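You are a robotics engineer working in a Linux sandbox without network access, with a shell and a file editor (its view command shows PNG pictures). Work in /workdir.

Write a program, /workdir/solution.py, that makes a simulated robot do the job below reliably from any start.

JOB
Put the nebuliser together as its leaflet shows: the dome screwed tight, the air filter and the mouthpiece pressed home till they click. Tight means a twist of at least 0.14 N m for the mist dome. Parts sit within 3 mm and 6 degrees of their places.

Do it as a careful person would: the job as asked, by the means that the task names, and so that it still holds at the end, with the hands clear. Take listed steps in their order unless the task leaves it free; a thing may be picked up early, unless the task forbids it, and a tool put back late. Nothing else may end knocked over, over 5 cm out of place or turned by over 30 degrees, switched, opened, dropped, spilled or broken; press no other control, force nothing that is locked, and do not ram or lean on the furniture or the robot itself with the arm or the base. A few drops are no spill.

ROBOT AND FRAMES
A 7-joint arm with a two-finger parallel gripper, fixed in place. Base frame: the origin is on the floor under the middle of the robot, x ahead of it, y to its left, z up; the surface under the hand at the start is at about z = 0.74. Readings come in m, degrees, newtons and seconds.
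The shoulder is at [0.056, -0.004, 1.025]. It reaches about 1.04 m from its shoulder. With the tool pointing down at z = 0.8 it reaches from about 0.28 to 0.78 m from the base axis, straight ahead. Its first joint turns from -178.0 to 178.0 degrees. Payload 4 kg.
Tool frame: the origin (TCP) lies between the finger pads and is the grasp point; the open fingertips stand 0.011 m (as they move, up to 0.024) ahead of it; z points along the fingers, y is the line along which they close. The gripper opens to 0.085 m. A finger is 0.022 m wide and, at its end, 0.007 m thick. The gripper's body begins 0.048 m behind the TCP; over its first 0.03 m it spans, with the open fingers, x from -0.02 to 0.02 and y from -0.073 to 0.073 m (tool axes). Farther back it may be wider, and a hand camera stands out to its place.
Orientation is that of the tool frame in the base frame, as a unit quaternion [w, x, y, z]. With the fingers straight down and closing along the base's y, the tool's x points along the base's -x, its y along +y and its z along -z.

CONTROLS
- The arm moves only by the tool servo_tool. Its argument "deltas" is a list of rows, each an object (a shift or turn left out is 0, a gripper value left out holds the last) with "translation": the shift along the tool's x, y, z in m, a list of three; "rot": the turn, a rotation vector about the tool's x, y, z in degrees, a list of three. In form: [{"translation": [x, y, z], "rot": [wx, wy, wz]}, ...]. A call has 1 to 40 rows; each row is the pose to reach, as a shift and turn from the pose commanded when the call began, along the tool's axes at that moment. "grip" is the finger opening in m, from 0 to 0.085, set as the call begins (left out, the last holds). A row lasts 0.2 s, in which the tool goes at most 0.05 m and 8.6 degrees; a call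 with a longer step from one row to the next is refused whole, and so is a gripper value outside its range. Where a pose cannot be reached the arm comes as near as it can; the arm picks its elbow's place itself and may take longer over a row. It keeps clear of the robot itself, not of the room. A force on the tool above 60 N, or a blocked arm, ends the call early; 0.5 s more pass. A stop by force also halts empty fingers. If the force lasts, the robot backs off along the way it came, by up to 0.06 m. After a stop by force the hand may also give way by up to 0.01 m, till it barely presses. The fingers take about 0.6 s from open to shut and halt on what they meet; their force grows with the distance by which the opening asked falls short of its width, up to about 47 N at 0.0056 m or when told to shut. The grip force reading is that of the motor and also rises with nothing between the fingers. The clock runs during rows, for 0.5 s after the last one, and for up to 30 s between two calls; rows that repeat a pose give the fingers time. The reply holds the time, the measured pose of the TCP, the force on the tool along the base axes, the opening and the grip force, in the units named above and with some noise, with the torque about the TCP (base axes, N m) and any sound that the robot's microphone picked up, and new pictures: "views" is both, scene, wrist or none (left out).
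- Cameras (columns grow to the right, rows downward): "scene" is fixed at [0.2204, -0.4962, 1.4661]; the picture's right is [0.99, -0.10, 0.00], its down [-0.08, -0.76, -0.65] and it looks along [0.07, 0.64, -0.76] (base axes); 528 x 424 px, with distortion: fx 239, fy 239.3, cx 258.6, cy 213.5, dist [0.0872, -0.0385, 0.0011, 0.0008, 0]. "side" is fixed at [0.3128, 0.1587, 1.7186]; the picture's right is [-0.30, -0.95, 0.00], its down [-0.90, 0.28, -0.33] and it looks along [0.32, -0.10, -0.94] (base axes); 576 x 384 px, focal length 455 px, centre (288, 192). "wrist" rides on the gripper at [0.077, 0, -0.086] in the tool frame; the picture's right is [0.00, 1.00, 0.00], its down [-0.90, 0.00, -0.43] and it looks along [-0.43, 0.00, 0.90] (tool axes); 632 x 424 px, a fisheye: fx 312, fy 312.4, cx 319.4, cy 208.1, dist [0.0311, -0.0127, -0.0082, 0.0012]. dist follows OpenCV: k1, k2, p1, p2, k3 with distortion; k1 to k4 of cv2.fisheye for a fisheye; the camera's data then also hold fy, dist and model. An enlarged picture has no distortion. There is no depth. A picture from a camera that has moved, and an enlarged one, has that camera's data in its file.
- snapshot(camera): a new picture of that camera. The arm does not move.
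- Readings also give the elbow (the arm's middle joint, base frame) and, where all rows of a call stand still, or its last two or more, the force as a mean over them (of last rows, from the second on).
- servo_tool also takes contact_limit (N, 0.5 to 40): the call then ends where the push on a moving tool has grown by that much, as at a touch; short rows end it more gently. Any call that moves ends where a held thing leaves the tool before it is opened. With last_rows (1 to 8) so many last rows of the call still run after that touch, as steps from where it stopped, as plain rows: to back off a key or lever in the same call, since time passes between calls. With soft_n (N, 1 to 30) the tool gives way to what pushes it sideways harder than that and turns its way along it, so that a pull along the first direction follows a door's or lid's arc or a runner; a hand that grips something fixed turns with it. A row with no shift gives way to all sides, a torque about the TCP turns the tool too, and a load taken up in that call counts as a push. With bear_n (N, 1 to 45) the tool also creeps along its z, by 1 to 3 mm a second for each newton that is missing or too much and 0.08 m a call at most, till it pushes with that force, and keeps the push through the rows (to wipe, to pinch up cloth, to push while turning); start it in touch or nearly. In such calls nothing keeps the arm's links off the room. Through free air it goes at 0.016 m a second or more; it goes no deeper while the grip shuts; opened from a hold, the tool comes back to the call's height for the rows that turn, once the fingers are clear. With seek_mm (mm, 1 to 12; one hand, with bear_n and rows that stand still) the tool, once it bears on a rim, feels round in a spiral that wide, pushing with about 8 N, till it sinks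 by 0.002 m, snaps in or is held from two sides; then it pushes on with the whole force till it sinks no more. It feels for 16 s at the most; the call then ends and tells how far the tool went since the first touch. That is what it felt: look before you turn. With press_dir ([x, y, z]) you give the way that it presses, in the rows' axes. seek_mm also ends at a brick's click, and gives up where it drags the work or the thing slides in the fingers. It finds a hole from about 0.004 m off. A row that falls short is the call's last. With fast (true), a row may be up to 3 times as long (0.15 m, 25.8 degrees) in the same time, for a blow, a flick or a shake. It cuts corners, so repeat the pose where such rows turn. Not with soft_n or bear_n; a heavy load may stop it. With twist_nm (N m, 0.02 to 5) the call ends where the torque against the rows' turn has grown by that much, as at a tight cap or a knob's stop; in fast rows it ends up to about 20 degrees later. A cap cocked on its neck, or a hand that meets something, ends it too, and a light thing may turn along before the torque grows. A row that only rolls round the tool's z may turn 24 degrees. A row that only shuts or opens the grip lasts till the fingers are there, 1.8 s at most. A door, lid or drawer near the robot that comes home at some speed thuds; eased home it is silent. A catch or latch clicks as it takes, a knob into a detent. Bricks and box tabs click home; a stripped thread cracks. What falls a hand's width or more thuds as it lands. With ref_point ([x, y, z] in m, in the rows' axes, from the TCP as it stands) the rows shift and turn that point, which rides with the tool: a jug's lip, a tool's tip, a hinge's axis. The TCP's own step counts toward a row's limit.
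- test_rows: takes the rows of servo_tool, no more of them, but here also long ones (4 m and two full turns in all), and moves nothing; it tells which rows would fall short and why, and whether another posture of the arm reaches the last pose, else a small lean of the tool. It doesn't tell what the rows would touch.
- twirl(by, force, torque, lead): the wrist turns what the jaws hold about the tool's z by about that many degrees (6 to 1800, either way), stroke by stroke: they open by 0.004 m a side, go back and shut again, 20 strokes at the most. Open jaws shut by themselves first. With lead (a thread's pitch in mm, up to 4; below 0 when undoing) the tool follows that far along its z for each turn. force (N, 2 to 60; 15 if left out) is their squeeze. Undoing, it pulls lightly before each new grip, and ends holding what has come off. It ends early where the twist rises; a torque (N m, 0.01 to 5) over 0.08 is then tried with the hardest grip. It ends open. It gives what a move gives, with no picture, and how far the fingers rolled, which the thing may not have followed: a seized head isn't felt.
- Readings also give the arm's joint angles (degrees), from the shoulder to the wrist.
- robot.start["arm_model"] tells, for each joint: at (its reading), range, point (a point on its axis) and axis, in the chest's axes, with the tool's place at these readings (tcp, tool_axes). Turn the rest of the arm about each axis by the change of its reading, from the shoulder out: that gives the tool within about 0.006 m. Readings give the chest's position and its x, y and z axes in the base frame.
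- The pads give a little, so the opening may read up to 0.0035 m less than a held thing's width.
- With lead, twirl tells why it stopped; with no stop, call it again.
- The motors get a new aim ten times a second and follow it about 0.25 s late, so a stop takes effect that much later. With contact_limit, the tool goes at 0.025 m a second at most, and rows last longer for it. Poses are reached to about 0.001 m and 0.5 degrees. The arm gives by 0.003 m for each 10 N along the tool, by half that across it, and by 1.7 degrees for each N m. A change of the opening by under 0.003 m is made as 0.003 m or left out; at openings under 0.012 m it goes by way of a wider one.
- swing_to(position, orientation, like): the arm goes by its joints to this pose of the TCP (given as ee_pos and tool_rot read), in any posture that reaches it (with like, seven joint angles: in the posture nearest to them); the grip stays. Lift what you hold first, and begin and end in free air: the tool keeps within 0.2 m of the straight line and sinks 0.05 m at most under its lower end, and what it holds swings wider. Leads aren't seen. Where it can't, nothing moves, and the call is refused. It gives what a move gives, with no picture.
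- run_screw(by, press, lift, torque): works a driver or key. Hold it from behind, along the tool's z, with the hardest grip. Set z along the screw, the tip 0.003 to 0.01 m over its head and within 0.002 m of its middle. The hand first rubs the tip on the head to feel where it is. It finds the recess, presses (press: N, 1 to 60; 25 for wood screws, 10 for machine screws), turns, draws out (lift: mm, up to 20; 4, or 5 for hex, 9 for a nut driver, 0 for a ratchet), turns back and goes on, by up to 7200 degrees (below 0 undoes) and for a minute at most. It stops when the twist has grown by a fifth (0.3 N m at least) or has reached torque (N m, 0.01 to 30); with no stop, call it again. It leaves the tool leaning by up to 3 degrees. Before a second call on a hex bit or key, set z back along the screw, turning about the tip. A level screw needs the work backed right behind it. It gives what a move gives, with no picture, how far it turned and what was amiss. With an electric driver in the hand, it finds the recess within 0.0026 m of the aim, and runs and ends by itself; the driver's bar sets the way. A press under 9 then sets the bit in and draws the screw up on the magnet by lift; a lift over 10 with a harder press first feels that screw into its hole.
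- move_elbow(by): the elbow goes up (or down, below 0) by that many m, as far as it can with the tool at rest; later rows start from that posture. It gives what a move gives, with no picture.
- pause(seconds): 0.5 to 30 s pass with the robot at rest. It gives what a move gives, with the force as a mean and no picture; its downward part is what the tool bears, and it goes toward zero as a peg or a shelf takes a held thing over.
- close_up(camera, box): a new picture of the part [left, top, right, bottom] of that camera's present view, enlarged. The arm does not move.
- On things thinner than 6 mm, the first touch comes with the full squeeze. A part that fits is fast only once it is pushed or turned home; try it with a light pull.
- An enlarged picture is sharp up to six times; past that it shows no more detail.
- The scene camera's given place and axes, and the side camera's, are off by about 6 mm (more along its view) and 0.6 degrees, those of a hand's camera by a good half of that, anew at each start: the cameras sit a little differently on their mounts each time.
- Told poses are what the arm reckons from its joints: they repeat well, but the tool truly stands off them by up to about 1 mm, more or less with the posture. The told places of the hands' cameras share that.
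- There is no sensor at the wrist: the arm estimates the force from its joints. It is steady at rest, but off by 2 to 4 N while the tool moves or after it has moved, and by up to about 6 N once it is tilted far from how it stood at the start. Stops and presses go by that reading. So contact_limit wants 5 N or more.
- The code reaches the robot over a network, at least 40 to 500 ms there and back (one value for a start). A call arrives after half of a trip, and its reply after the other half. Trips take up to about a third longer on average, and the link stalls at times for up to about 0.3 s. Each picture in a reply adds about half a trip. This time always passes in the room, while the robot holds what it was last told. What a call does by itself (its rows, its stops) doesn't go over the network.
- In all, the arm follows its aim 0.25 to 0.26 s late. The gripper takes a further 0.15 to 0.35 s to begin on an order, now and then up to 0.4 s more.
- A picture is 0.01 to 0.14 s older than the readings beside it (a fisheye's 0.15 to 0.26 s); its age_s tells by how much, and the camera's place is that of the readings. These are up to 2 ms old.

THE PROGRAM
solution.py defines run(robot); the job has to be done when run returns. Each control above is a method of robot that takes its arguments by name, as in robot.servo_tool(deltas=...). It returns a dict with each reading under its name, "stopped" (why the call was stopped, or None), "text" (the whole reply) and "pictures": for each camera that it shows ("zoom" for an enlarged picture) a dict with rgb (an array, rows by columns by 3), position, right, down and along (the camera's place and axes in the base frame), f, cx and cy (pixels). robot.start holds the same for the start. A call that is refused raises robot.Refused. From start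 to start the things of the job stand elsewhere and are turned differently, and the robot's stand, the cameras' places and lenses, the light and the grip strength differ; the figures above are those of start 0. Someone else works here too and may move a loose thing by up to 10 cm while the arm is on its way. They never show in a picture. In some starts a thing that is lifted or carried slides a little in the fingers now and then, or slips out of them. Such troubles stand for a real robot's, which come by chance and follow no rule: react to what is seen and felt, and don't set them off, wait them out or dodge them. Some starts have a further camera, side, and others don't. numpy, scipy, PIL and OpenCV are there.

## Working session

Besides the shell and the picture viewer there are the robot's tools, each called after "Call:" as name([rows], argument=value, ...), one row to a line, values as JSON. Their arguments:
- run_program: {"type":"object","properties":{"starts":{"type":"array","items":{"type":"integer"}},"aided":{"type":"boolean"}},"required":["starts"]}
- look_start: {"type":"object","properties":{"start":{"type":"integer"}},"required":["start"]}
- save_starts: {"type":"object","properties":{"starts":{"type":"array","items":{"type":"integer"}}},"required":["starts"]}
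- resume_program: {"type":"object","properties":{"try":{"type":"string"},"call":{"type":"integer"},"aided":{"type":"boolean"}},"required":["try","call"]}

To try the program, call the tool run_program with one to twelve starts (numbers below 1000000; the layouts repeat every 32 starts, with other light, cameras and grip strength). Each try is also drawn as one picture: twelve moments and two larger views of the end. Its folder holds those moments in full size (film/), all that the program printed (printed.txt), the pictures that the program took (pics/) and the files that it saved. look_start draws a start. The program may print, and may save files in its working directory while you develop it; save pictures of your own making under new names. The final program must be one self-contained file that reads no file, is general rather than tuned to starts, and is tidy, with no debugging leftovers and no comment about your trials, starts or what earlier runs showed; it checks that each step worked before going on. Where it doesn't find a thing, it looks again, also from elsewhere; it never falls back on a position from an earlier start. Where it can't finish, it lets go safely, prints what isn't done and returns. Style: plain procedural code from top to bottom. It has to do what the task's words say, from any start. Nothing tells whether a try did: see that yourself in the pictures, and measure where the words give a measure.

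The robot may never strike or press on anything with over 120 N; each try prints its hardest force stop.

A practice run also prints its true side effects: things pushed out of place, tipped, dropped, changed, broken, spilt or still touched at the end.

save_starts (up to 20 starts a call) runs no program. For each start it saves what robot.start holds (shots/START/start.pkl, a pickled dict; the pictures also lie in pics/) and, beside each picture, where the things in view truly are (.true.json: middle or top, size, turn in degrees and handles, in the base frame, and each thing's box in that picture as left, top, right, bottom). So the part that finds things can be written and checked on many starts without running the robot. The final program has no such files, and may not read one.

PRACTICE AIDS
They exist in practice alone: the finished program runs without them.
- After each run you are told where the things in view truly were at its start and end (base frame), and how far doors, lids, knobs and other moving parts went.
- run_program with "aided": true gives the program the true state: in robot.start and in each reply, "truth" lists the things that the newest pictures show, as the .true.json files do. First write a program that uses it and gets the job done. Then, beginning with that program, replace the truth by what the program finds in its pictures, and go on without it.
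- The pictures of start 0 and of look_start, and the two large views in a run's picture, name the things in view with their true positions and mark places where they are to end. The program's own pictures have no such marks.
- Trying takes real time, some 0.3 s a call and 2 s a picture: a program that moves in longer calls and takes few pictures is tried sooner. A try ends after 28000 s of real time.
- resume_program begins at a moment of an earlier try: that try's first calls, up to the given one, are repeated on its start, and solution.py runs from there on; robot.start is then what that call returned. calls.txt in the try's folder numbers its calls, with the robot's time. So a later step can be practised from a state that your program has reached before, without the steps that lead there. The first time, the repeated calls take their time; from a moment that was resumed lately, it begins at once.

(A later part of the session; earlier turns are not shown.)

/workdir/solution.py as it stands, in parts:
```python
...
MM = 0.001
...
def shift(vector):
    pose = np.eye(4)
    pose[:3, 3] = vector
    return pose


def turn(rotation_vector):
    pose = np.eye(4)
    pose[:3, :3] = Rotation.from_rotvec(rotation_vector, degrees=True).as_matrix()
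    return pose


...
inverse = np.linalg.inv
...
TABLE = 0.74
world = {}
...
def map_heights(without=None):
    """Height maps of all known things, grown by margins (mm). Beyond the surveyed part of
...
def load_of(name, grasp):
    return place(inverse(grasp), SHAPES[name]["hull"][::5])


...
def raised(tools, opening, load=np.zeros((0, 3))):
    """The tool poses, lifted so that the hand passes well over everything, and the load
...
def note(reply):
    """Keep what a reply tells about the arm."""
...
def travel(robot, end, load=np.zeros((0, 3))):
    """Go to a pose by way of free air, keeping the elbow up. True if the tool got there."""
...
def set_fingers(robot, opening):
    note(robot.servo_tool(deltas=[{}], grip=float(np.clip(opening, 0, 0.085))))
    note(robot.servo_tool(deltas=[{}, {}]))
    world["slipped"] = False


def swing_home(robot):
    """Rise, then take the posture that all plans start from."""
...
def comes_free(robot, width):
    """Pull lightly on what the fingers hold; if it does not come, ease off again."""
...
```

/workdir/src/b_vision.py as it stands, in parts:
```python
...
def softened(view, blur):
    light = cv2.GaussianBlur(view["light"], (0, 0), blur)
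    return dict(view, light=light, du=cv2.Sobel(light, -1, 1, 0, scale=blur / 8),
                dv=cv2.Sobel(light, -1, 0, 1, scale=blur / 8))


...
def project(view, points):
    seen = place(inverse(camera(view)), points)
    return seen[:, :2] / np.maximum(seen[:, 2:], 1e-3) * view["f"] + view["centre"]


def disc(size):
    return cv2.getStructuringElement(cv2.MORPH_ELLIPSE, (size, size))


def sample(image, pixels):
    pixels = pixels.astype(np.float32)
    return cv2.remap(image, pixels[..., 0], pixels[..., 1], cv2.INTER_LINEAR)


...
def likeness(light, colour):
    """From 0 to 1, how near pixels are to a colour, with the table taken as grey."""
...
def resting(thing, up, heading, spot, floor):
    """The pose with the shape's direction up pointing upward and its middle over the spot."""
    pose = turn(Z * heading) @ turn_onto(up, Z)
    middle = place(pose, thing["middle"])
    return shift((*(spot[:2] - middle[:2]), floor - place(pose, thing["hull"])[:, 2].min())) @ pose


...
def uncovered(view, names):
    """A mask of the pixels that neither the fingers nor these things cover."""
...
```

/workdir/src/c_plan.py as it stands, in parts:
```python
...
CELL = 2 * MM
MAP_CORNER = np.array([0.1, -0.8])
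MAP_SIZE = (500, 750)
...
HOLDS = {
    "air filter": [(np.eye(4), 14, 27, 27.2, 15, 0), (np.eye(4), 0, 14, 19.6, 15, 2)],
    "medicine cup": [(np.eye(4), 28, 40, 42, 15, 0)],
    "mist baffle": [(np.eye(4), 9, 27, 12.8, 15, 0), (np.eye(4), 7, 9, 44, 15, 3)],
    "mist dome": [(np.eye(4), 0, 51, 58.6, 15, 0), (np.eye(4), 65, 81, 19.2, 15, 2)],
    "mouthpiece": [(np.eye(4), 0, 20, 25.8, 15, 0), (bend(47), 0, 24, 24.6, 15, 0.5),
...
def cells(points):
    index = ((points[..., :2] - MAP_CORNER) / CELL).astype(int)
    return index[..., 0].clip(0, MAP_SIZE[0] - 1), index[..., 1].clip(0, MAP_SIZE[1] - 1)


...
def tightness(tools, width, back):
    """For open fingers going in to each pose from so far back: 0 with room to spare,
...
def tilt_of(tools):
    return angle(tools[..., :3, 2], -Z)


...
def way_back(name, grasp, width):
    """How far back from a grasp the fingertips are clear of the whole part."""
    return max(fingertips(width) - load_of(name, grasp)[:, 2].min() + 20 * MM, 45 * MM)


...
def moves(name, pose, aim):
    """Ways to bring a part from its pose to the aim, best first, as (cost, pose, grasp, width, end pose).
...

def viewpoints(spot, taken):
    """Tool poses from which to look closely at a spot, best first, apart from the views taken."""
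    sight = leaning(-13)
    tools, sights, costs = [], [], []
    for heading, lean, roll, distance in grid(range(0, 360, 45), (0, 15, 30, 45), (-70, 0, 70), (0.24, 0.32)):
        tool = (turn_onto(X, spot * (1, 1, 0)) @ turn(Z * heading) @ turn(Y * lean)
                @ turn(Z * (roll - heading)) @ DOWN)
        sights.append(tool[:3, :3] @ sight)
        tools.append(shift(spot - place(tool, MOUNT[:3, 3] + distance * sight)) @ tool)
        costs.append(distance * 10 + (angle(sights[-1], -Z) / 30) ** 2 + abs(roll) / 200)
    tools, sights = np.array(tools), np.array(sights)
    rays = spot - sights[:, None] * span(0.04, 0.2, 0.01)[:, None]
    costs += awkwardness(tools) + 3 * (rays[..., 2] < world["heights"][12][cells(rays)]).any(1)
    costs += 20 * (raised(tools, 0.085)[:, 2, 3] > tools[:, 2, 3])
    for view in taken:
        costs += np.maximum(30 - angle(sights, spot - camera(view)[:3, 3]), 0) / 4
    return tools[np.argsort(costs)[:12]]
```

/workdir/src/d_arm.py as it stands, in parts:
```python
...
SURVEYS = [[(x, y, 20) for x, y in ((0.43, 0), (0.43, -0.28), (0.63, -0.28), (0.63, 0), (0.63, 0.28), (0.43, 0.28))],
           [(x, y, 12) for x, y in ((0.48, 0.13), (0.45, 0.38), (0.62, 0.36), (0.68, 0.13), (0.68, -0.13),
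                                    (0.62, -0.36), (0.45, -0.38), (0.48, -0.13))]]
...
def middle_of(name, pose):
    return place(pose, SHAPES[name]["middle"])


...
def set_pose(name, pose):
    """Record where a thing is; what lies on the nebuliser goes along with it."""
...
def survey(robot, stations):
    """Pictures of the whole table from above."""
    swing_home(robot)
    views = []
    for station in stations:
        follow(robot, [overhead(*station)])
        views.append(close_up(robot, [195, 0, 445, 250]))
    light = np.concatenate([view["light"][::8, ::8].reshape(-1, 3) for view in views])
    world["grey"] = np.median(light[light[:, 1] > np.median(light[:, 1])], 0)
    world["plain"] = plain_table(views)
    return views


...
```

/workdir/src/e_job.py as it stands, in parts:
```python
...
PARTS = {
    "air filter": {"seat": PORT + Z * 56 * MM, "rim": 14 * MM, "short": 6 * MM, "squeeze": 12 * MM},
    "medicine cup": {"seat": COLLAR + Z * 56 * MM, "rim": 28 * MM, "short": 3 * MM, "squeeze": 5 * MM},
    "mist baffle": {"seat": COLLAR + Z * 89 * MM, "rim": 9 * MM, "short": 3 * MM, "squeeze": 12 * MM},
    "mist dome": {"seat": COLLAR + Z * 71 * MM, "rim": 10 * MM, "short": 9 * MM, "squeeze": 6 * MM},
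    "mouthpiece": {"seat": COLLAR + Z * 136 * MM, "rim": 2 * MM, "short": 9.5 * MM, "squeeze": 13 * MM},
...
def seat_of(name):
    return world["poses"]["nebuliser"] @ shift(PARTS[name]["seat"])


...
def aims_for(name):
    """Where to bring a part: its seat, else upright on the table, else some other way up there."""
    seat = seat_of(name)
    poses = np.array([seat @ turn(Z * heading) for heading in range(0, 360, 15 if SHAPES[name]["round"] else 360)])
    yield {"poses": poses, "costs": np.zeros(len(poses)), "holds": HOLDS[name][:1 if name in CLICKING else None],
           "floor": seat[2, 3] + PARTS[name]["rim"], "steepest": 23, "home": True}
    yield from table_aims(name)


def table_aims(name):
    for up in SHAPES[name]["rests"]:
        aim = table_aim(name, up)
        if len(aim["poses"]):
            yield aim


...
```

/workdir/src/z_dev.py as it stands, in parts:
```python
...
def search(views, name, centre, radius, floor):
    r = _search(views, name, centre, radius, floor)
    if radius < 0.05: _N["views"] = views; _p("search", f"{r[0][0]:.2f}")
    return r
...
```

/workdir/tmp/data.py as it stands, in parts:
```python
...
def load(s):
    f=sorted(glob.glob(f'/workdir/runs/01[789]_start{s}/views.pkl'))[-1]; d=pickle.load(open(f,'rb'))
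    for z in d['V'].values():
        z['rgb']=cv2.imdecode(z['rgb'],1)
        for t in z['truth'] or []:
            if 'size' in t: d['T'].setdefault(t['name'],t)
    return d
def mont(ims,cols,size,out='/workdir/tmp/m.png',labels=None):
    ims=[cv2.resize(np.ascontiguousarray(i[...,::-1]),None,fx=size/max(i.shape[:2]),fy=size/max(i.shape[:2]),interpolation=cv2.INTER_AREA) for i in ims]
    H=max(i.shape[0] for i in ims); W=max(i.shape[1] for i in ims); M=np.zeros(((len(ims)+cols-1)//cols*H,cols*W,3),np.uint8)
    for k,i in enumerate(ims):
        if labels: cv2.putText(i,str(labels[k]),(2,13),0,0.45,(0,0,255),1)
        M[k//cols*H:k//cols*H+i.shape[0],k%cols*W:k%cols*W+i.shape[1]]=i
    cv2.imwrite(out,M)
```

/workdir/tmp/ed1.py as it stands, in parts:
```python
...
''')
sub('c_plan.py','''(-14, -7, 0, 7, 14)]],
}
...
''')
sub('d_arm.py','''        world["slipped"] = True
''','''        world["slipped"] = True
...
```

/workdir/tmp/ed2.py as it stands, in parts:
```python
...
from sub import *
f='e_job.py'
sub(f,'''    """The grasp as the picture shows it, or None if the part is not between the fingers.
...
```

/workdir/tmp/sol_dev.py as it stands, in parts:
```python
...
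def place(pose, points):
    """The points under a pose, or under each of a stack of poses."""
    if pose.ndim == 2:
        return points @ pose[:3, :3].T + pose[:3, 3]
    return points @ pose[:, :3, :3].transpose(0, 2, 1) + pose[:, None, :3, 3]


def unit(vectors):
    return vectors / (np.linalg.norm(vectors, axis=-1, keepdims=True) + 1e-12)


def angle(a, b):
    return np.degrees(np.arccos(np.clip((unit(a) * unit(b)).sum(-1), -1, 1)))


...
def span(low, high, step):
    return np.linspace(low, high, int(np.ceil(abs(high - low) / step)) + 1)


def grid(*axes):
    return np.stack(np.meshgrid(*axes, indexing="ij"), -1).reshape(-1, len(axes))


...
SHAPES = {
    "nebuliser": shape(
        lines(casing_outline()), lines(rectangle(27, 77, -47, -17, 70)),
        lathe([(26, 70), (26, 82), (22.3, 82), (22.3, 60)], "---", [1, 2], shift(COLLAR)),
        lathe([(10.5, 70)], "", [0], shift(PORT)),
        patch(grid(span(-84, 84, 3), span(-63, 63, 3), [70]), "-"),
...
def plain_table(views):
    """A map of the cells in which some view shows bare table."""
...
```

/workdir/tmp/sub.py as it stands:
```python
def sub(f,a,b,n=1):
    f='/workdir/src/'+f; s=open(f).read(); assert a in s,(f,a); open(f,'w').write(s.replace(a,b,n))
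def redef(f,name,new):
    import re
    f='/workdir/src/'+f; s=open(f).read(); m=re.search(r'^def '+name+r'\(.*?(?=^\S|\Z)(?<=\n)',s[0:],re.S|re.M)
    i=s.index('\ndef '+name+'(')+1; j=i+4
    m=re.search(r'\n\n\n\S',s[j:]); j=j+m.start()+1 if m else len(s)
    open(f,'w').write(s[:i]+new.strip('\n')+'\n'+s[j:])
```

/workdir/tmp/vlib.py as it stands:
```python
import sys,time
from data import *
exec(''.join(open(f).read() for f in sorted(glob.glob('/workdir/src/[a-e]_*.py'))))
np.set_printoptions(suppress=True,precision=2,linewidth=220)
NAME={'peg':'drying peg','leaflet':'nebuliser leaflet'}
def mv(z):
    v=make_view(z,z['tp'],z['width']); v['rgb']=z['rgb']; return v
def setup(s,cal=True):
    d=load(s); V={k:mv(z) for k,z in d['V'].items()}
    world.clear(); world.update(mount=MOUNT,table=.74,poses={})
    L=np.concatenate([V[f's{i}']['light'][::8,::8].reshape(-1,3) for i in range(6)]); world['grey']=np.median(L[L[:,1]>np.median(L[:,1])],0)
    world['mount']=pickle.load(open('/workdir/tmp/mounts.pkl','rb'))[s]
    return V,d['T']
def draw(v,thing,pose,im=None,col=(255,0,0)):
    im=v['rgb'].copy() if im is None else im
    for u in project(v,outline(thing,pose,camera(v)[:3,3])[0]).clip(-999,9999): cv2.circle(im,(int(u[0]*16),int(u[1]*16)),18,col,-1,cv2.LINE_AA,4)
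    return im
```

View /workdir/runs/034_start0/film.png

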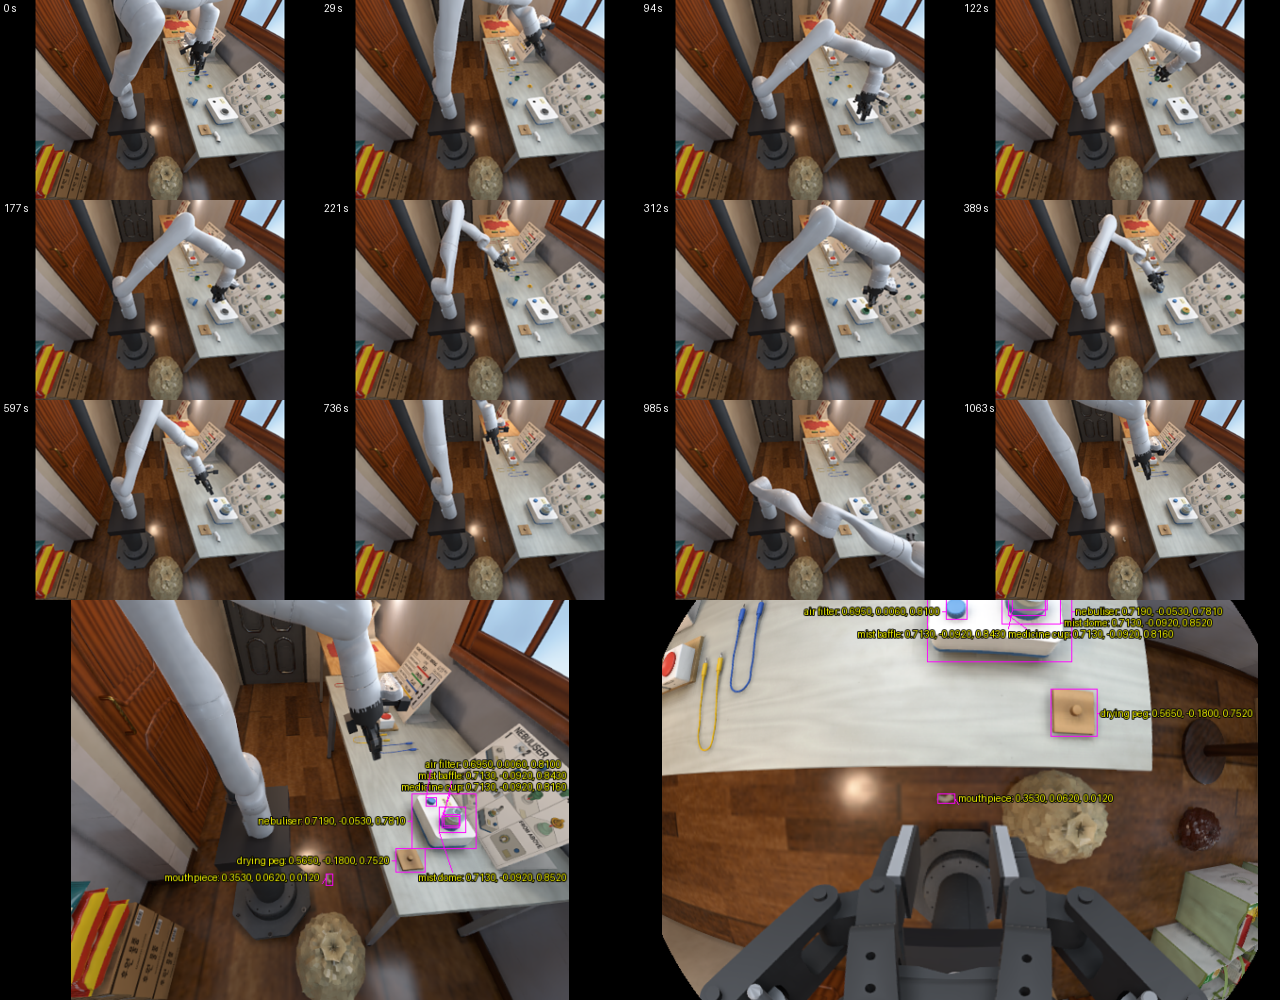

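```bash
cd /workdir; cat > tmp/falls.py <<'E'
import re,sys,glob,numpy as np
for f in sorted(sum([glob.glob(a+'/log.txt') for a in sys.argv[1:]],[])):
    L=open(f).read().split('\n'); part=None; at=None; indel=False
    for l in L:
        m=re.search(r'> pick_up (.*)',l)
        if m: part=m.group(1)
        m=re.search(r'< choose_move \(<\[(.*?)\] z\[(.*?)\].*>,(\S+),',l)
        if m: w=float(m.group(3))*1000; g=m.group(1)
        if 'left the tool' in l and at is None:
            m=re.search(r'! (\d+) \w+ \[(.*?)\] F .* w (\S+)',l); at=np.array(eval(m.group(2)))*1000; info=(m.group(1),m.group(3),part,w,g)
        m=re.search(r'^ *seen (.*?) \d.* mid \[(.*?)\]',l)
        if m and at is not None and m.group(1)==info[2]:
            p=np.array(m.group(2).split(),float); print(f.split('/')[1],info,at.round(),p.round(),'d=%.0f'%np.linalg.norm((p-at)[:2])); at=None
    if at is not None: print(f.split('/')[1],info,at.round(),'LOST')
E
python tmp/falls.py 'runs/02[5678]*' 'runs/034*'; grep -B14 -A3 "left the tool" runs/034_start0/log.txt | grep -v "^ *> " | sed -E 's/^ +//; s/ q \[[^]]*\]//' | cut -c1-170;  grep -B8 -A3 "left the tool" runs/034_start22/log.txt | head -14 | grep -v "^ *> " | sed -E 's/^ +//; s/ q \[[^]]*\]//' | cut -c1-170; sed -n '325,337p' runs/034_start0/calls.txt
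```

```text
027_start15 ('144', '0.041', 'medicine cup', 42.0, ' 0.   0.  52.2') [581. 210. 793.] [709. 100. 816.] d=168
027_start16 ('144', '0.0037', 'mist baffle', 12.8, '-2.8 -0.8 36.6') [705. 127. 839.] [715. 157. 754.] d=31
027_start16 ('327', '0.0163', 'mouthpiece', 24.6, '-18.7 -22.7  55.3') [600. 281. 817.] [697. 306. 753.] d=101
027_start18 ('362', '0.0179', 'mouthpiece', 25.8, '-15.1   0.   23.3') [649. 265. 798.] [658. 276. 753.] d=15
027_start19 ('346', '0.058', 'mouthpiece', 66.9, '-10.9  -3.5  29.6') [575. 314. 764.] [565. 315. 753.] d=10
027_start20 ('373', '0.0144', 'mouthpiece', 25.8, '-17.6   0.   22.6') [ 630. -134.  817.] [671. -55. 753.] d=89
028_start22 ('407', '0.0144', 'mouthpiece', 25.8, '17.2  0.   3.8') [ 576. -223.  809.] [ 530. -217.  753.] d=47
028_start22 ('433', '0.018', 'mouthpiece', 25.8, '-17.6   0.   22.6') [ 543. -217.  810.] [ 581. -226.  753.] d=38
028_start22 ('493', '0.018', 'mouthpiece', 25.8, '-0.  -0.4 28.4') [ 620. -165.  836.] [ 687. -274.  753.] d=127
028_start22 ('613', '0.018', 'mouthpiece', 25.8, '-0.  -0.4 28.4') [ 578. -160.  833.] [ 633. -188.  753.] d=62
028_start22 ('748', '0.0173', 'mouthpiece', 25.8, '-0.  -1.6 28.2') [ 580. -152.  848.] [ 541. -310.  752.] d=162
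028_start22 ('796', '0.0144', 'mouthpiece', 25.8, '-17.6   0.   22.6') [ 533. -256.  810.] [ 544. -247.  753.] d=13
028_start23 ('107', '0.04', 'medicine cup', 42.0, ' 0.   0.  52.2') [624.  23. 854.] [623.  23. 816.] d=1
028_start23 ('338', '0.0179', 'mouthpiece', 25.8, '-0.  -1.6 28.2') [588. 117. 908.] [654. 260. 759.] d=158
028_start26 ('338', '0.0179', 'mouthpiece', 25.8, '-17.6   0.   22.6') [620. 167. 806.] [652. 158. 753.] d=33
028_start26 ('400', '0.0185', 'mouthpiece', 25.8, '-17.7   0.   24.8') [563. 215. 812.] [535. 170. 759.] d=52
028_start27 ('141', '0.0043', 'mist baffle', 12.8, ' 0.   0.  35.2') [599. 189. 810.] [602. 207. 754.] d=18
028_start28 ('101', '0.0423', 'medicine cup', 42.0, ' 0.   0.  52.2') [526. -32. 792.] [528. -33. 760.] d=2
028_start30 ('115', '0.0425', 'medicine cup', 42.0, ' 0.   0.  52.2') [430.  32. 792.] [430.  32. 760.] d=0
028_start30 ('428', '0.0147', 'mouthpiece', 25.8, '-17.6   0.   22.6') [523. 111. 787.] [539. 118. 754.] d=18
034_start0 ('126', '0.0388', 'medicine cup', 42.0, '-3.  -1.7 53.3') [674. 334. 793.] [714. -93. 816.] d=429
034_start0 ('335', '0.0115', 'mouthpiece', 24.6, '-17.5 -23.9  56.4') [587. 108. 854.] LOST
034_start22 ('113', '0.0355', 'medicine cup', 42.0, ' 0.   0.  52.2') [575. 246. 877.] [570. 272. 760.] d=27
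034_start22 ('427', '0.0132', 'mouthpiece', 25.8, ' 0.   0.  28.3') [522. -68. 799.] [ 595. -142.  753.] d=103
034_start22 ('619', '0.0127', 'mouthpiece', 25.8, '-18.9   0.   23.2') [603. 256. 856.] [587. 287. 753.] d=35
! 115 move_elbow [0.5622, 0.3585, 0.8526] F [0.6, 0.5, 0.0] w 0.043 None []
search 0.98
< inspect True 2s
seen medicine cup 0.98 pic 15 <[677.5 336.3 739.5] z[0.0, -0.0, 1.0] x[1.0, -0.0, -0.0]> mid [677.5 336.3 759.5]
< off_seat (0.4314,-0.0565,0.0002) 0s
< choose_move (<[-3.  -1.7 53.3] z[0.15, 0.09, -0.98] x[0.85, 0.49, 0.17]>,0.0420,0.0080) 1s
reach_for agree 1.00 pic 16 <[677.4 336.3 739.9] z[0.0, -0.0, 1.0] x[1.0, -0.0, -0.0]>
! 124 servo_tool [0.6739, 0.334, 0.7939] F [0.6, 1.0, 2.9] w 0.0581 None []
< reach_for True 0s
! 126 servo_tool [0.6738, 0.3342, 0.7934] F [1.1, -0.3, 1.9] w 0.0388 stopped in row 2: the held thing left the tool; the commanded pose is  []
! 127 servo_tool [0.6735, 0.3337, 0.8095] F [0.1, -0.7, 0.3] w 0.0385 None []
< comes_free True 0s
--
< choose_move (<[-17.5 -23.9  56.4] z[0.82, 0.42, -0.39] x[0.57, -0.6, 0.56]>,0.0246,0.0080) 1s
reach_for agree 0.90 pic 43 <[ 618.  -205.7  755.3] z[0.38, -0.92, -0.08] x[-0.1, 0.05, -0.99]>
! 328 servo_tool [0.6198, -0.2679, 0.7693] F [1.0, -0.9, 1.1] w 0.0403 None []
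< reach_for True 0s
! 331 servo_tool [0.62, -0.2675, 0.7856] F [2.0, -0.6, 0.5] w 0.0231 None []
< comes_free True 0s
< pick_up held 0s
< choose_end (<[572.3 174.5 740. ] z[0.0, 0.0, 1.0] x[0.5, 0.87, -0.0]>,0.0080,False) 0s
! 335 servo_tool [0.5869, 0.1079, 0.8544] F [3.5, -1.4, 0.9] w 0.0115 stopped in row 11: the held thing left the tool; the commanded pose is []
! 336 servo_tool [0.5869, 0.108, 0.8544] F [2.2, -0.3, 2.2] w 0.0325 None ['heard: thud, thud']
< deliver None 0s
< reach_for True 0s
! 110 servo_tool [0.5562, 0.3284, 0.8084] F [-0.2, 0.8, -1.1] w 0.0396 None []
< comes_free True 0s
< pick_up held 0s
< choose_end (<[615.7  58.7 796. ] z[0.0, 0.0, 1.0] x[0.95, -0.3, 0.0]>,0.0080,True) 0s
! 113 servo_tool [0.5749, 0.2455, 0.8774] F [-0.4, 0.7, -0.9] w 0.0355 stopped in row 7: the held thing left the tool; the commanded pose is  []
< deliver None 0s
search 0.98
--
< choose_end None 0s
325 638.3 s servo_tool
326 638.5 s close_up
327 640.2 s servo_tool
328 644.9 s servo_tool
329 646.3 s servo_tool
330 647.4 s servo_tool
331 650.5 s servo_tool
332 650.7 s test_rows
333 650.9 s test_rows
334 655.2 s servo_tool
335 658.1 s servo_tool
336 659.4 s servo_tool
337 660.5 s servo_tool
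```

```bash
cd /workdir; cat > tmp/mkslip.py <<'E'
import sys,pickle,numpy as np
run,v,end,sq=sys.argv[1],sys.argv[2],sys.argv[3],sys.argv[4]
d=pickle.load(open(f'runs/{run}/v{v}.pkl','rb'))
P={k:p.round(5).tolist() for k,p in d['world']['poses'].items()}; P['mouthpiece']=d['pose'].round(5).tolist()
print(f'''
def run(robot):
    world.update(slipped=False, poses={{k:np.array(p) for k,p in {P}.items()}})
    note(robot.start); name="mouthpiece"; w={sys.argv[5]}*MM
    grasp=inverse(world["poses"].pop(name))@world["tool"]
    set_fingers(robot,w-{sq}*MM); print(world["opening"], robot.pause(seconds=.5)["finger_force"] if 0 else "")
    comes_free(robot,w)
    x,y,h={end}
    end=shift((x*MM,y*MM,TABLE))@turn(Z*h)
    map_heights(); load=load_of(name,grasp)
    print(travel(robot,raised([end@grasp],w,load)[0],load), world["slipped"], world["tool"][:3,3], world["opening"])
    robot.pause(seconds=2)
    if world["slipped"]: swing_home(robot)
''')
E
(cat src/[a-e]_*.py; python tmp/mkslip.py 034_start0 043 572.3,174.5,60 4 24.6) > solution.py
```

```text
(no output)
```

Call:
resume_program(try="034_start0", call=328)

```text
start 0: the program ran to its end; ended at 667 s after 9 calls; force stops 0; side effects: neb mouth on the floor; picture: runs/035_start0/film.png
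truly, at the start (base frame, m): nebuliser middle [0.716, -0.053, 0.781], turned 94.0 degrees; medicine cup middle [0.678, 0.336, 0.76], turned 165.0 degrees; mist baffle middle [0.766, 0.23, 0.754], turned -80.0 degrees; air filter middle [0.6, 0.28, 0.754], turned -18.0 degrees; mist dome middle [0.542, 0.062, 0.769], turned 134.0 degrees; mouthpiece middle [0.623, -0.236, 0.752], turned 157.0 degrees; drying peg middle [0.565, -0.18, 0.752], turned -90.0 degrees
truly, at the end (base frame, m): nebuliser middle [0.719, -0.053, 0.781], turned 88.0 degrees; medicine cup middle [0.713, -0.092, 0.816], turned 119.0 degrees; mist baffle middle [0.713, -0.092, 0.843], turned -130.0 degrees; air filter middle [0.695, 0.006, 0.81], turned 10.0 degrees; mist dome middle [0.713, -0.092, 0.852], turned 84.0 degrees; mouthpiece middle [-0.486, 0.787, 0.012], turned 62.0 degrees; drying peg middle [0.565, -0.18, 0.752], turned -90.0 degrees
0.0231 
False True [0.5872 0.107  0.8537] 0.0199
```

```bash
cd /workdir; cat tmp/data.py; cat tmp/t9.py; ls tmp/*.pkl 2>/dev/null | head
```

```text
import pickle,glob,cv2,numpy as np,re
def load(s):
    f=sorted(glob.glob(f'/workdir/runs/01[789]_start{s}/views.pkl'))[-1]; d=pickle.load(open(f,'rb'))
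    for z in d['V'].values():
        z['rgb']=cv2.imdecode(z['rgb'],1)
        for t in z['truth'] or []:
            if 'size' in t: d['T'].setdefault(t['name'],t)
    return d
def mont(ims,cols,size,out='/workdir/tmp/m.png',labels=None):
    ims=[cv2.resize(np.ascontiguousarray(i[...,::-1]),None,fx=size/max(i.shape[:2]),fy=size/max(i.shape[:2]),interpolation=cv2.INTER_AREA) for i in ims]
    H=max(i.shape[0] for i in ims); W=max(i.shape[1] for i in ims); M=np.zeros(((len(ims)+cols-1)//cols*H,cols*W,3),np.uint8)
    for k,i in enumerate(ims):
        if labels: cv2.putText(i,str(labels[k]),(2,13),0,0.45,(0,0,255),1)
        M[k//cols*H:k//cols*H+i.shape[0],k%cols*W:k%cols*W+i.shape[1]]=i
    cv2.imwrite(out,M)
from vlib import *
cv2.setNumThreads(1)
for s in map(int,sys.argv[1:]):
    V,T=setup(s); world['poses']=pickle.load(open(f'poses{s}.pkl','rb')); world['plain']=plain_table([V[f's{i}'] for i in range(6)]); world['fitted']=[]
    b=world['poses']['mist baffle']; world['poses']['mist baffle']=resting(SHAPES['mist baffle'],Z,0,np.array(T['mist baffle']['centre']),TABLE)
    line=f'{s:2d}'; t0=time.time()
    for name in PARTS:
        set_pose(name,world['poses'][name]); line+=f' |{name[-3:]}'
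        for k in range(4):
            map_heights(name); pose=world['poses'][name]
            for n,aim in enumerate(aims_for(name)):
                M=moves(name,pose,aim)
                if M: break
            if not M: line+=' NONE'; break
            c,pose,g,w,e=M[0]; lv=tightness((pose@g)[None],w,way_back(name,g,w))[0]
            if c>3.5 or name=='mouthpiece' or k>1: line+=f' {"HSLLL"[n]}{c:.1f}(w{w*1000:.0f} {tilt_of(pose@g):.0f}/{tilt_of(e@g):.0f}{"t"*lv})'
            set_pose(name,e)
            if aim['home']: break
        world['poses'][name]=seat_of(name)
    print(line,f'{time.time()-t0:.0f}s',flush=True)
tmp/cams.pkl
tmp/geo.pkl
tmp/im0.pkl
tmp/im1.pkl
tmp/im10.pkl
tmp/im11.pkl
tmp/im12.pkl
tmp/im13.pkl
tmp/im14.pkl
tmp/im15.pkl
```

```bash
cd /workdir/tmp; cat vlib.py; ls poses*.pkl | wc -l; cat > t22.py <<'E'
from vlib import *
from data import mont
cv2.setNumThreads(1)
ims=[]
for s in range(32):
    V,T=setup(s); world['poses']=pickle.load(open(f'poses{s}.pkl','rb')); P=plain_table([V[f's{i}'] for i in range(6)])
    pickle.dump(P,open(f'plain{s}.pkl','wb'))
    map_heights(); H=world['heights'][2]
    im=np.zeros((*P.shape,3),np.uint8); im[P]=200; im[(H>TABLE+MM)&(H<TABLE+.2695)]=(255,0,0)
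    ims.append(im[::-1,::-1][50:450,100:680])
mont(ims,6,300,labels=range(32))
E
OMP_NUM_THREADS=1 python t22.py
```

```text
import sys,time
from data import *
exec(''.join(open(f).read() for f in sorted(glob.glob('/workdir/src/[a-e]_*.py'))))
np.set_printoptions(suppress=True,precision=2,linewidth=220)
NAME={'peg':'drying peg','leaflet':'nebuliser leaflet'}
def mv(z):
    v=make_view(z,z['tp'],z['width']); v['rgb']=z['rgb']; return v
def setup(s,cal=True):
    d=load(s); V={k:mv(z) for k,z in d['V'].items()}
    world.clear(); world.update(mount=MOUNT,table=.74,poses={})
    L=np.concatenate([V[f's{i}']['light'][::8,::8].reshape(-1,3) for i in range(6)]); world['grey']=np.median(L[L[:,1]>np.median(L[:,1])],0)
    world['mount']=pickle.load(open('/workdir/tmp/mounts.pkl','rb'))[s]
    return V,d['T']
def draw(v,thing,pose,im=None,col=(255,0,0)):
    im=v['rgb'].copy() if im is None else im
    for u in project(v,outline(thing,pose,camera(v)[:3,3])[0]).clip(-999,9999): cv2.circle(im,(int(u[0]*16),int(u[1]*16)),18,col,-1,cv2.LINE_AA,4)
    return im
32
```

View /workdir/tmp/m.png

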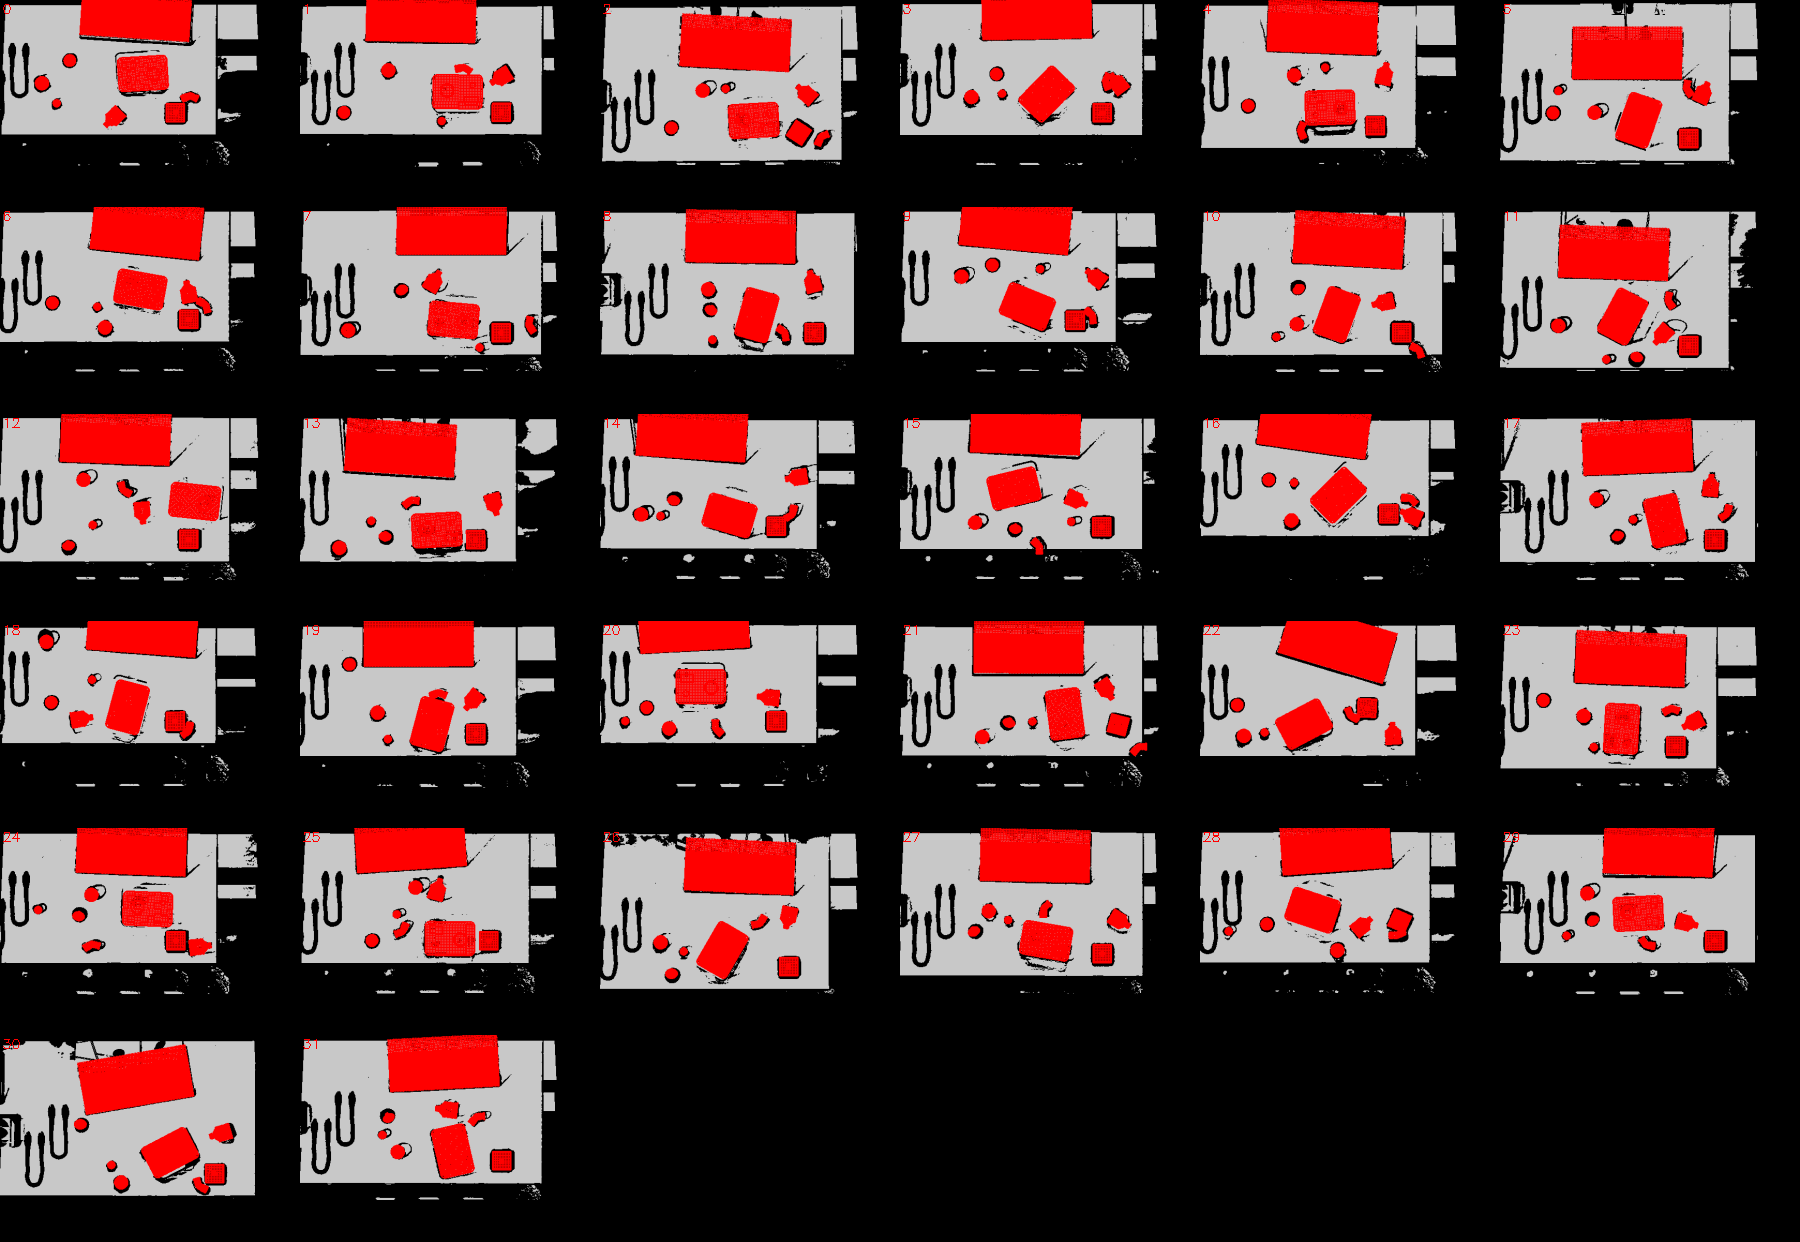

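```bash
cd /workdir; cp -r src tmp/src_034; cat > tmp/ed3.py <<'E'
import sys; sys.path.insert(0,'tmp')
from sub import *
redef('b_vision.py','plain_table','''def map_table(views):
    """Map the cells in which some view shows bare table, and how far each is from the table's edge."""
    points = grid(*[corner + (np.arange(count) + 0.5) * CELL for corner, count in zip(MAP_CORNER, MAP_SIZE)],
                  [TABLE])
    plain = np.zeros(MAP_SIZE, np.uint8)
    for view in views:
        soft = softened(view, 2)
        smooth = np.hypot(soft["du"], soft["dv"]).max(2) < 0.03
        bare = smooth & (likeness(soft["light"], "w") > 0.4) & (uncovered(view, []) > 0)
        plain |= sample(bare.astype(np.float32), project(view, points).reshape(*MAP_SIZE, 2)) > 0.9
    patches = cv2.connectedComponents(plain, connectivity=4)[1]
    areas = np.bincount(patches.ravel(), plain.ravel())
    plain &= areas[patches] > areas.max() / 5
    table = cv2.fillConvexPoly(0 * plain, cv2.convexHull(cv2.findNonZero(plain)), 1)
    world.update(plain=plain > 0, inland=cv2.distanceTransform(table, cv2.DIST_L2, 5) * CELL)
''')
sub('d_arm.py','    world["plain"] = plain_table(views)\n','    map_table(views)\n')
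redef('c_plan.py','table_aim','''def exposure(start, ends):
    """The lengths of straight carries, weighted by how easily a fall would end over the table's edge."""
    way = cells(start[:2] + (ends - start[:2])[:, None] * span(0, 1, 0.07)[:, None])
    drop = world["heights"][26][way] - TABLE + 0.06
    return (0.05 + np.exp(-world["inland"][way] / drop).mean(1)) * np.linalg.norm(ends - start[:2], axis=1)


def table_aim(name, up):
    """The aim of putting a part on a bare place of the table with this side up, on its way to its seat."""
    thing = SHAPES[name]
    bare = (world["plain"] & (world["heights"][2] < TABLE + MM)).astype(np.uint8)
    room = cv2.distanceTransform(bare, cv2.DIST_L2, 5) * CELL
    spots = grid(span(0.35, 0.75, 0.01), span(-0.4, 0.4, 0.01))
    needed = np.linalg.norm(place(resting(thing, up, 0, Z, TABLE), thing["hull"])[:, :2], axis=1).max() + 0.012
    spots = spots[(room[cells(spots)] > needed) & (np.abs(np.linalg.norm(spots, axis=1) - 0.59) < 0.14)]
    start = middle_of(name, world["poses"][name]) if name in world["poses"] else world["tool"][:3, 3]
    drawbacks = (40 * np.maximum(needed + 0.05 - room[cells(spots)], 0)
                 + 25 * (exposure(start, spots) + exposure(seat_of(name)[:3, 3], spots)))
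    poses, costs, taken = [], [], np.zeros((0, 2))
    for drawback, spot in sorted(zip(drawbacks, spots), key=lambda item: item[0]):
        if len(taken) == 10 or (np.linalg.norm(taken - spot, axis=1) < 0.06).any():
            continue
        taken = np.r_[taken, [spot]]
        for heading in range(0, 360, 15):
            pose = resting(thing, up, heading, spot, TABLE)
            # The next grasp is easiest if a part lies across the arm's reach, or stands as on its seat.
            radial = abs(pose[:2, 2] @ unit(spot))
            turned = 0 if thing["round"] else pose[2, 2] * angle(pose[:3, 0], seat_of(name)[:3, 0])
            poses.append(pose)
            costs.append(drawback + 8 * radial ** 2 + max(turned, 0) / 90)
    return {"poses": np.array(poses), "costs": np.array(costs), "holds": HOLDS[name], "floor": TABLE,
            "steepest": 75, "home": False}
''')
sub('e_job.py','''        for name in PARTS:
            if not fit_part''','''        for name in PARTS:
            if name in ("mist dome", "mouthpiece"):
                survey(robot, SURVEYS[0])
            if not fit_part''')
E
python tmp/ed3.py; cd tmp; cat > t23.py <<'E'
from vlib import *
cv2.setNumThreads(1)
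old=len(sys.argv)>1 and sys.argv[1]=='old'
if old:
    src=open('src_034/c_plan.py').read(); exec(src[src.index('def table_aim'):src.index('def viewpoints')])
ims=[]; tot=[]
for s in range(32):
    V,T=setup(s); world['poses']=pickle.load(open(f'poses{s}.pkl','rb')); map_table([V[f's{i}'] for i in range(6)]); world['fitted']=[]
    line=f'{s:2d}'; t0=time.time(); legs=[]; risk=0
    for name in PARTS:
        first=world['poses'][name]
        if name in ('mist dome','mouthpiece'):
            set_pose(name,world['poses'][name]); line+=f' |{name[-3:]}'
            for k in range(5):
                map_heights(name); pose=world['poses'][name]
                for n,aim in enumerate(aims_for(name)):
                    M=moves(name,pose,aim)
                    if M: break
                if not M: line+=' NONE'; break
                c,pose,g,w,e=M[0]; lv=tightness((pose@g)[None],w,way_back(name,g,w))[0]
                a,b=middle_of(name,pose),middle_of(name,e); x=exposure(a,b[None,:2])[0]; legs.append((name,a,b))
                if name=='mouthpiece': risk+=x
                line+=f' {"HSLLL"[n]}{c:.1f}(w{w*1000:.0f} {tilt_of(pose@g):.0f}/{tilt_of(e@g):.0f}{"t"*lv} {x*100:.0f})'
                set_pose(name,e)
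                if aim['home']: break
        world['poses'][name]=seat_of(name)
        if not old:
            m=np.zeros(MAP_SIZE,np.uint8); m[cells(place(first,SHAPES[name]['hull']))]=1
            if name!='mouthpiece': world['plain']|=(cv2.dilate(m,disc(31))>0)&(world['inland']>0)
    tot.append(risk); print(line,f'{time.time()-t0:.0f}s',flush=True)
    map_heights(); H=world['heights'][2]
    im=np.zeros((*MAP_SIZE,3),np.uint8); im[world['plain']]=200; im[(H>TABLE+MM)&(H<TABLE+.2695)]=(255,150,150)
    for name,a,b in legs:
        cv2.arrowedLine(im,tuple(int(v) for v in cells(a))[::-1],tuple(int(v) for v in cells(b))[::-1],(0,0,255) if name=='mouthpiece' else (0,140,0),3)
    ims.append(im[::-1,::-1][50:450,100:680])
print(np.mean(tot)); mont(ims,6,300,labels=range(32),out='m_old.png' if old else 'm.png')
E
export OMP_NUM_THREADS=1; python t23.py old > o_old.txt 2>&1 & python t23.py > o_new.txt 2>&1; wait; tail -1 o_old.txt; cat o_new.txt
```

```text
0.08542417218239151
 0 |ome S3.9(w59 40/50 3) H1.1(w59 10/10 5) |ece S9.1(w25 35/67 1) H5.1(w26 10/10t 4) 4s
 1 |ome L3.6(w59 20/20 6) S3.1(w59 50/40 0) H0.1(w59 10/10 4) |ece L9.8(w69 3/7t 3) L2.2(w26 20/20 0) L2.2(w26 20/20 0) L2.2(w26 20/20 0) L2.2(w26 20/20 0) 16s
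 2 |ome S4.6(w59 38/55 3) H0.1(w59 0/0 4) |ece S8.7(w26 30/65 3) H3.1(w26 0/0 7) 4s
 3 |ome S11.5(w59 39/65t 7) H0.1(w59 10/10 4) |ece L3.4(w26 17/14 6) S6.0(w26 31/65 0) H5.1(w26 5/5 5) 6s
 4 |ome L2.9(w59 8/10 3) S4.0(w59 42/50 0) H0.1(w59 10/10 6) |ece L3.3(w26 8/4 3) S5.7(w26 36/60 2) H2.1(w26 5/5 4) 7s
 5 |ome L4.3(w59 21/21 7) S3.2(w59 40/50 0) H0.1(w59 0/0 4) |ece L2.6(w26 4/1 1) S6.0(w26 36/60 0) H2.1(w26 0/0 5) 7s
 6 |ome L3.6(w59 5/5 8) S4.4(w59 45/45 0) H0.2(w59 10/10 3) |ece S7.9(w25 41/64 2) H3.2(w26 5/5 6) 5s
 7 |ome S9.7(w59 36/70 1) H0.1(w59 10/10 7) |ece S7.1(w26 35/60 3) H2.1(w26 5/5 5) 3s
 8 |ome L2.8(w59 20/20 4) S3.1(w59 35/55 0) H0.1(w59 0/0 3) |ece S6.9(w26 35/60 2) H2.7(w26 5/5 4) 6s
 9 |ome S5.6(w59 29/65 2) H0.1(w59 10/10 5) |ece S9.2(w26 37/70t 3) H2.1(w26 5/5 5) 4s
10 |ome S7.6(w19 20/70 5) H0.1(w59 5/5 5) |ece S7.5(w26 34/60 7) H2.5(w26 5/5 7) 6s
11 |ome S5.0(w59 33/60t 3) H0.1(w59 0/0 5) |ece L2.7(w26 4/1 2) S6.5(w26 36/60 0) H2.2(w26 5/5 6) 7s
12 |ome S5.5(w59 38/55 1) H0.1(w59 10/10 8) |ece S7.8(w26 28/65 1) H2.3(w26 5/5 9) 5s
13 |ome S4.5(w59 41/50 5) H0.1(w59 5/5 5) |ece L3.8(w26 6/1t 1) S5.8(w26 36/60 1) H2.1(w26 5/5 6) 6s
14 |ome S4.1(w59 51/40 4) H1.1(w59 10/10 4) |ece S8.2(w26 35/60 2) H3.1(w26 0/0 6) 5s
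15 |ome S4.4(w59 51/40 2) H0.2(w59 10/10 6) |ece S7.1(w26 34/60 6) H2.3(w26 5/5 6) 5s
16 |ome S6.9(w59 38/55 3) H0.2(w59 10/10 7) |ece S9.6(w25 38/64 2) H2.8(w26 5/5 7) 4s
17 |ome L3.5(w59 20/20 5) S3.6(w59 40/50 0) H0.1(w59 0/0 6) |ece S6.5(w26 28/65 1) H2.5(w26 10/10 5) 7s
18 |ome S6.5(w59 52/40t 2) H0.1(w59 10/10 5) |ece L6.1(w26 19/15 5) L4.1(w26 14/14 0) L4.1(w26 14/14 0) L4.1(w26 14/14 0) L4.1(w26 14/14 0) 14s
19 |ome S9.9(w19 36/70 4) H0.1(w59 10/10 4) |ece L8.1(w67 3/22 3) S6.8(w26 36/60 0) H2.5(w26 5/5 4) 6s
20 |ome S4.2(w59 41/50t 1) H0.3(w59 10/10 4) |ece L3.1(w26 10/16 4) S6.7(w26 39/60 0) H2.6(w26 15/15 4) 8s
21 |ome S4.5(w59 50/40 6) H0.1(w59 5/5 5) |ece L6.4(w26 5/6 10) L3.6(w26 14/14 6) L1.8(w26 14/14 0) L1.8(w26 14/14 0) L1.8(w26 14/14 0) 16s
22 |ome S6.4(w59 25/65 5) H0.2(w59 5/5 4) |ece L4.9(w26 9/20 2) L3.7(w26 14/14 0) S9.6(w26 39/60t 0) H2.1(w26 0/0 8) 8s
23 |ome S5.2(w59 35/55 9) H0.1(w59 5/5 4) |ece S8.9(w25 50/59 2) H2.6(w26 10/10 7) 4s
24 |ome S5.9(w59 25/65 5) H0.1(w59 10/10 7) |ece S5.8(w26 29/65 2) H2.4(w26 0/0 4) 4s
25 |ome L3.9(w59 9/10 2) S4.9(w59 42/50 0) H0.1(w59 10/10 9) |ece S7.9(w25 38/64 1) H2.3(w26 0/0 7) 6s
26 |ome S4.8(w59 43/50 3) H0.1(w59 0/0 3) |ece L2.1(w26 3/1 1) S5.7(w26 36/60 0) H2.1(w26 0/0 5) 8s
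27 |ome S4.3(w59 43/50 2) H0.1(w59 10/10 5) |ece L2.2(w26 5/6 1) S4.9(w26 36/60 0) S1.7(w25 7/7 0) H4.2(w26 10/10 5) 7s
28 |ome S5.3(w59 21/70 1) H0.1(w59 10/10 5) |ece L5.5(w26 34/20 2) S6.7(w26 36/60 0) H3.5(w26 0/0 6) 5s
29 |ome S5.5(w59 35/55 9) H0.1(w59 5/5 3) |ece L3.6(w26 4/1 6) L1.7(w26 14/14 0) L1.7(w26 14/14 0) L1.7(w26 14/14 0) L1.7(w26 14/14 0) 16s
30 |ome S5.5(w59 47/45 5) H0.1(w59 0/0 4) |ece L4.0(w26 6/6 5) S6.1(w26 36/60 4) H2.1(w26 0/0 5) 7s
31 |ome S6.1(w59 35/55t 1) H0.1(w59 0/0 7) |ece L3.4(w26 6/1 3) S6.4(w26 36/60 0) H2.4(w26 0/0 8) 6s
0.08348802670139427
```

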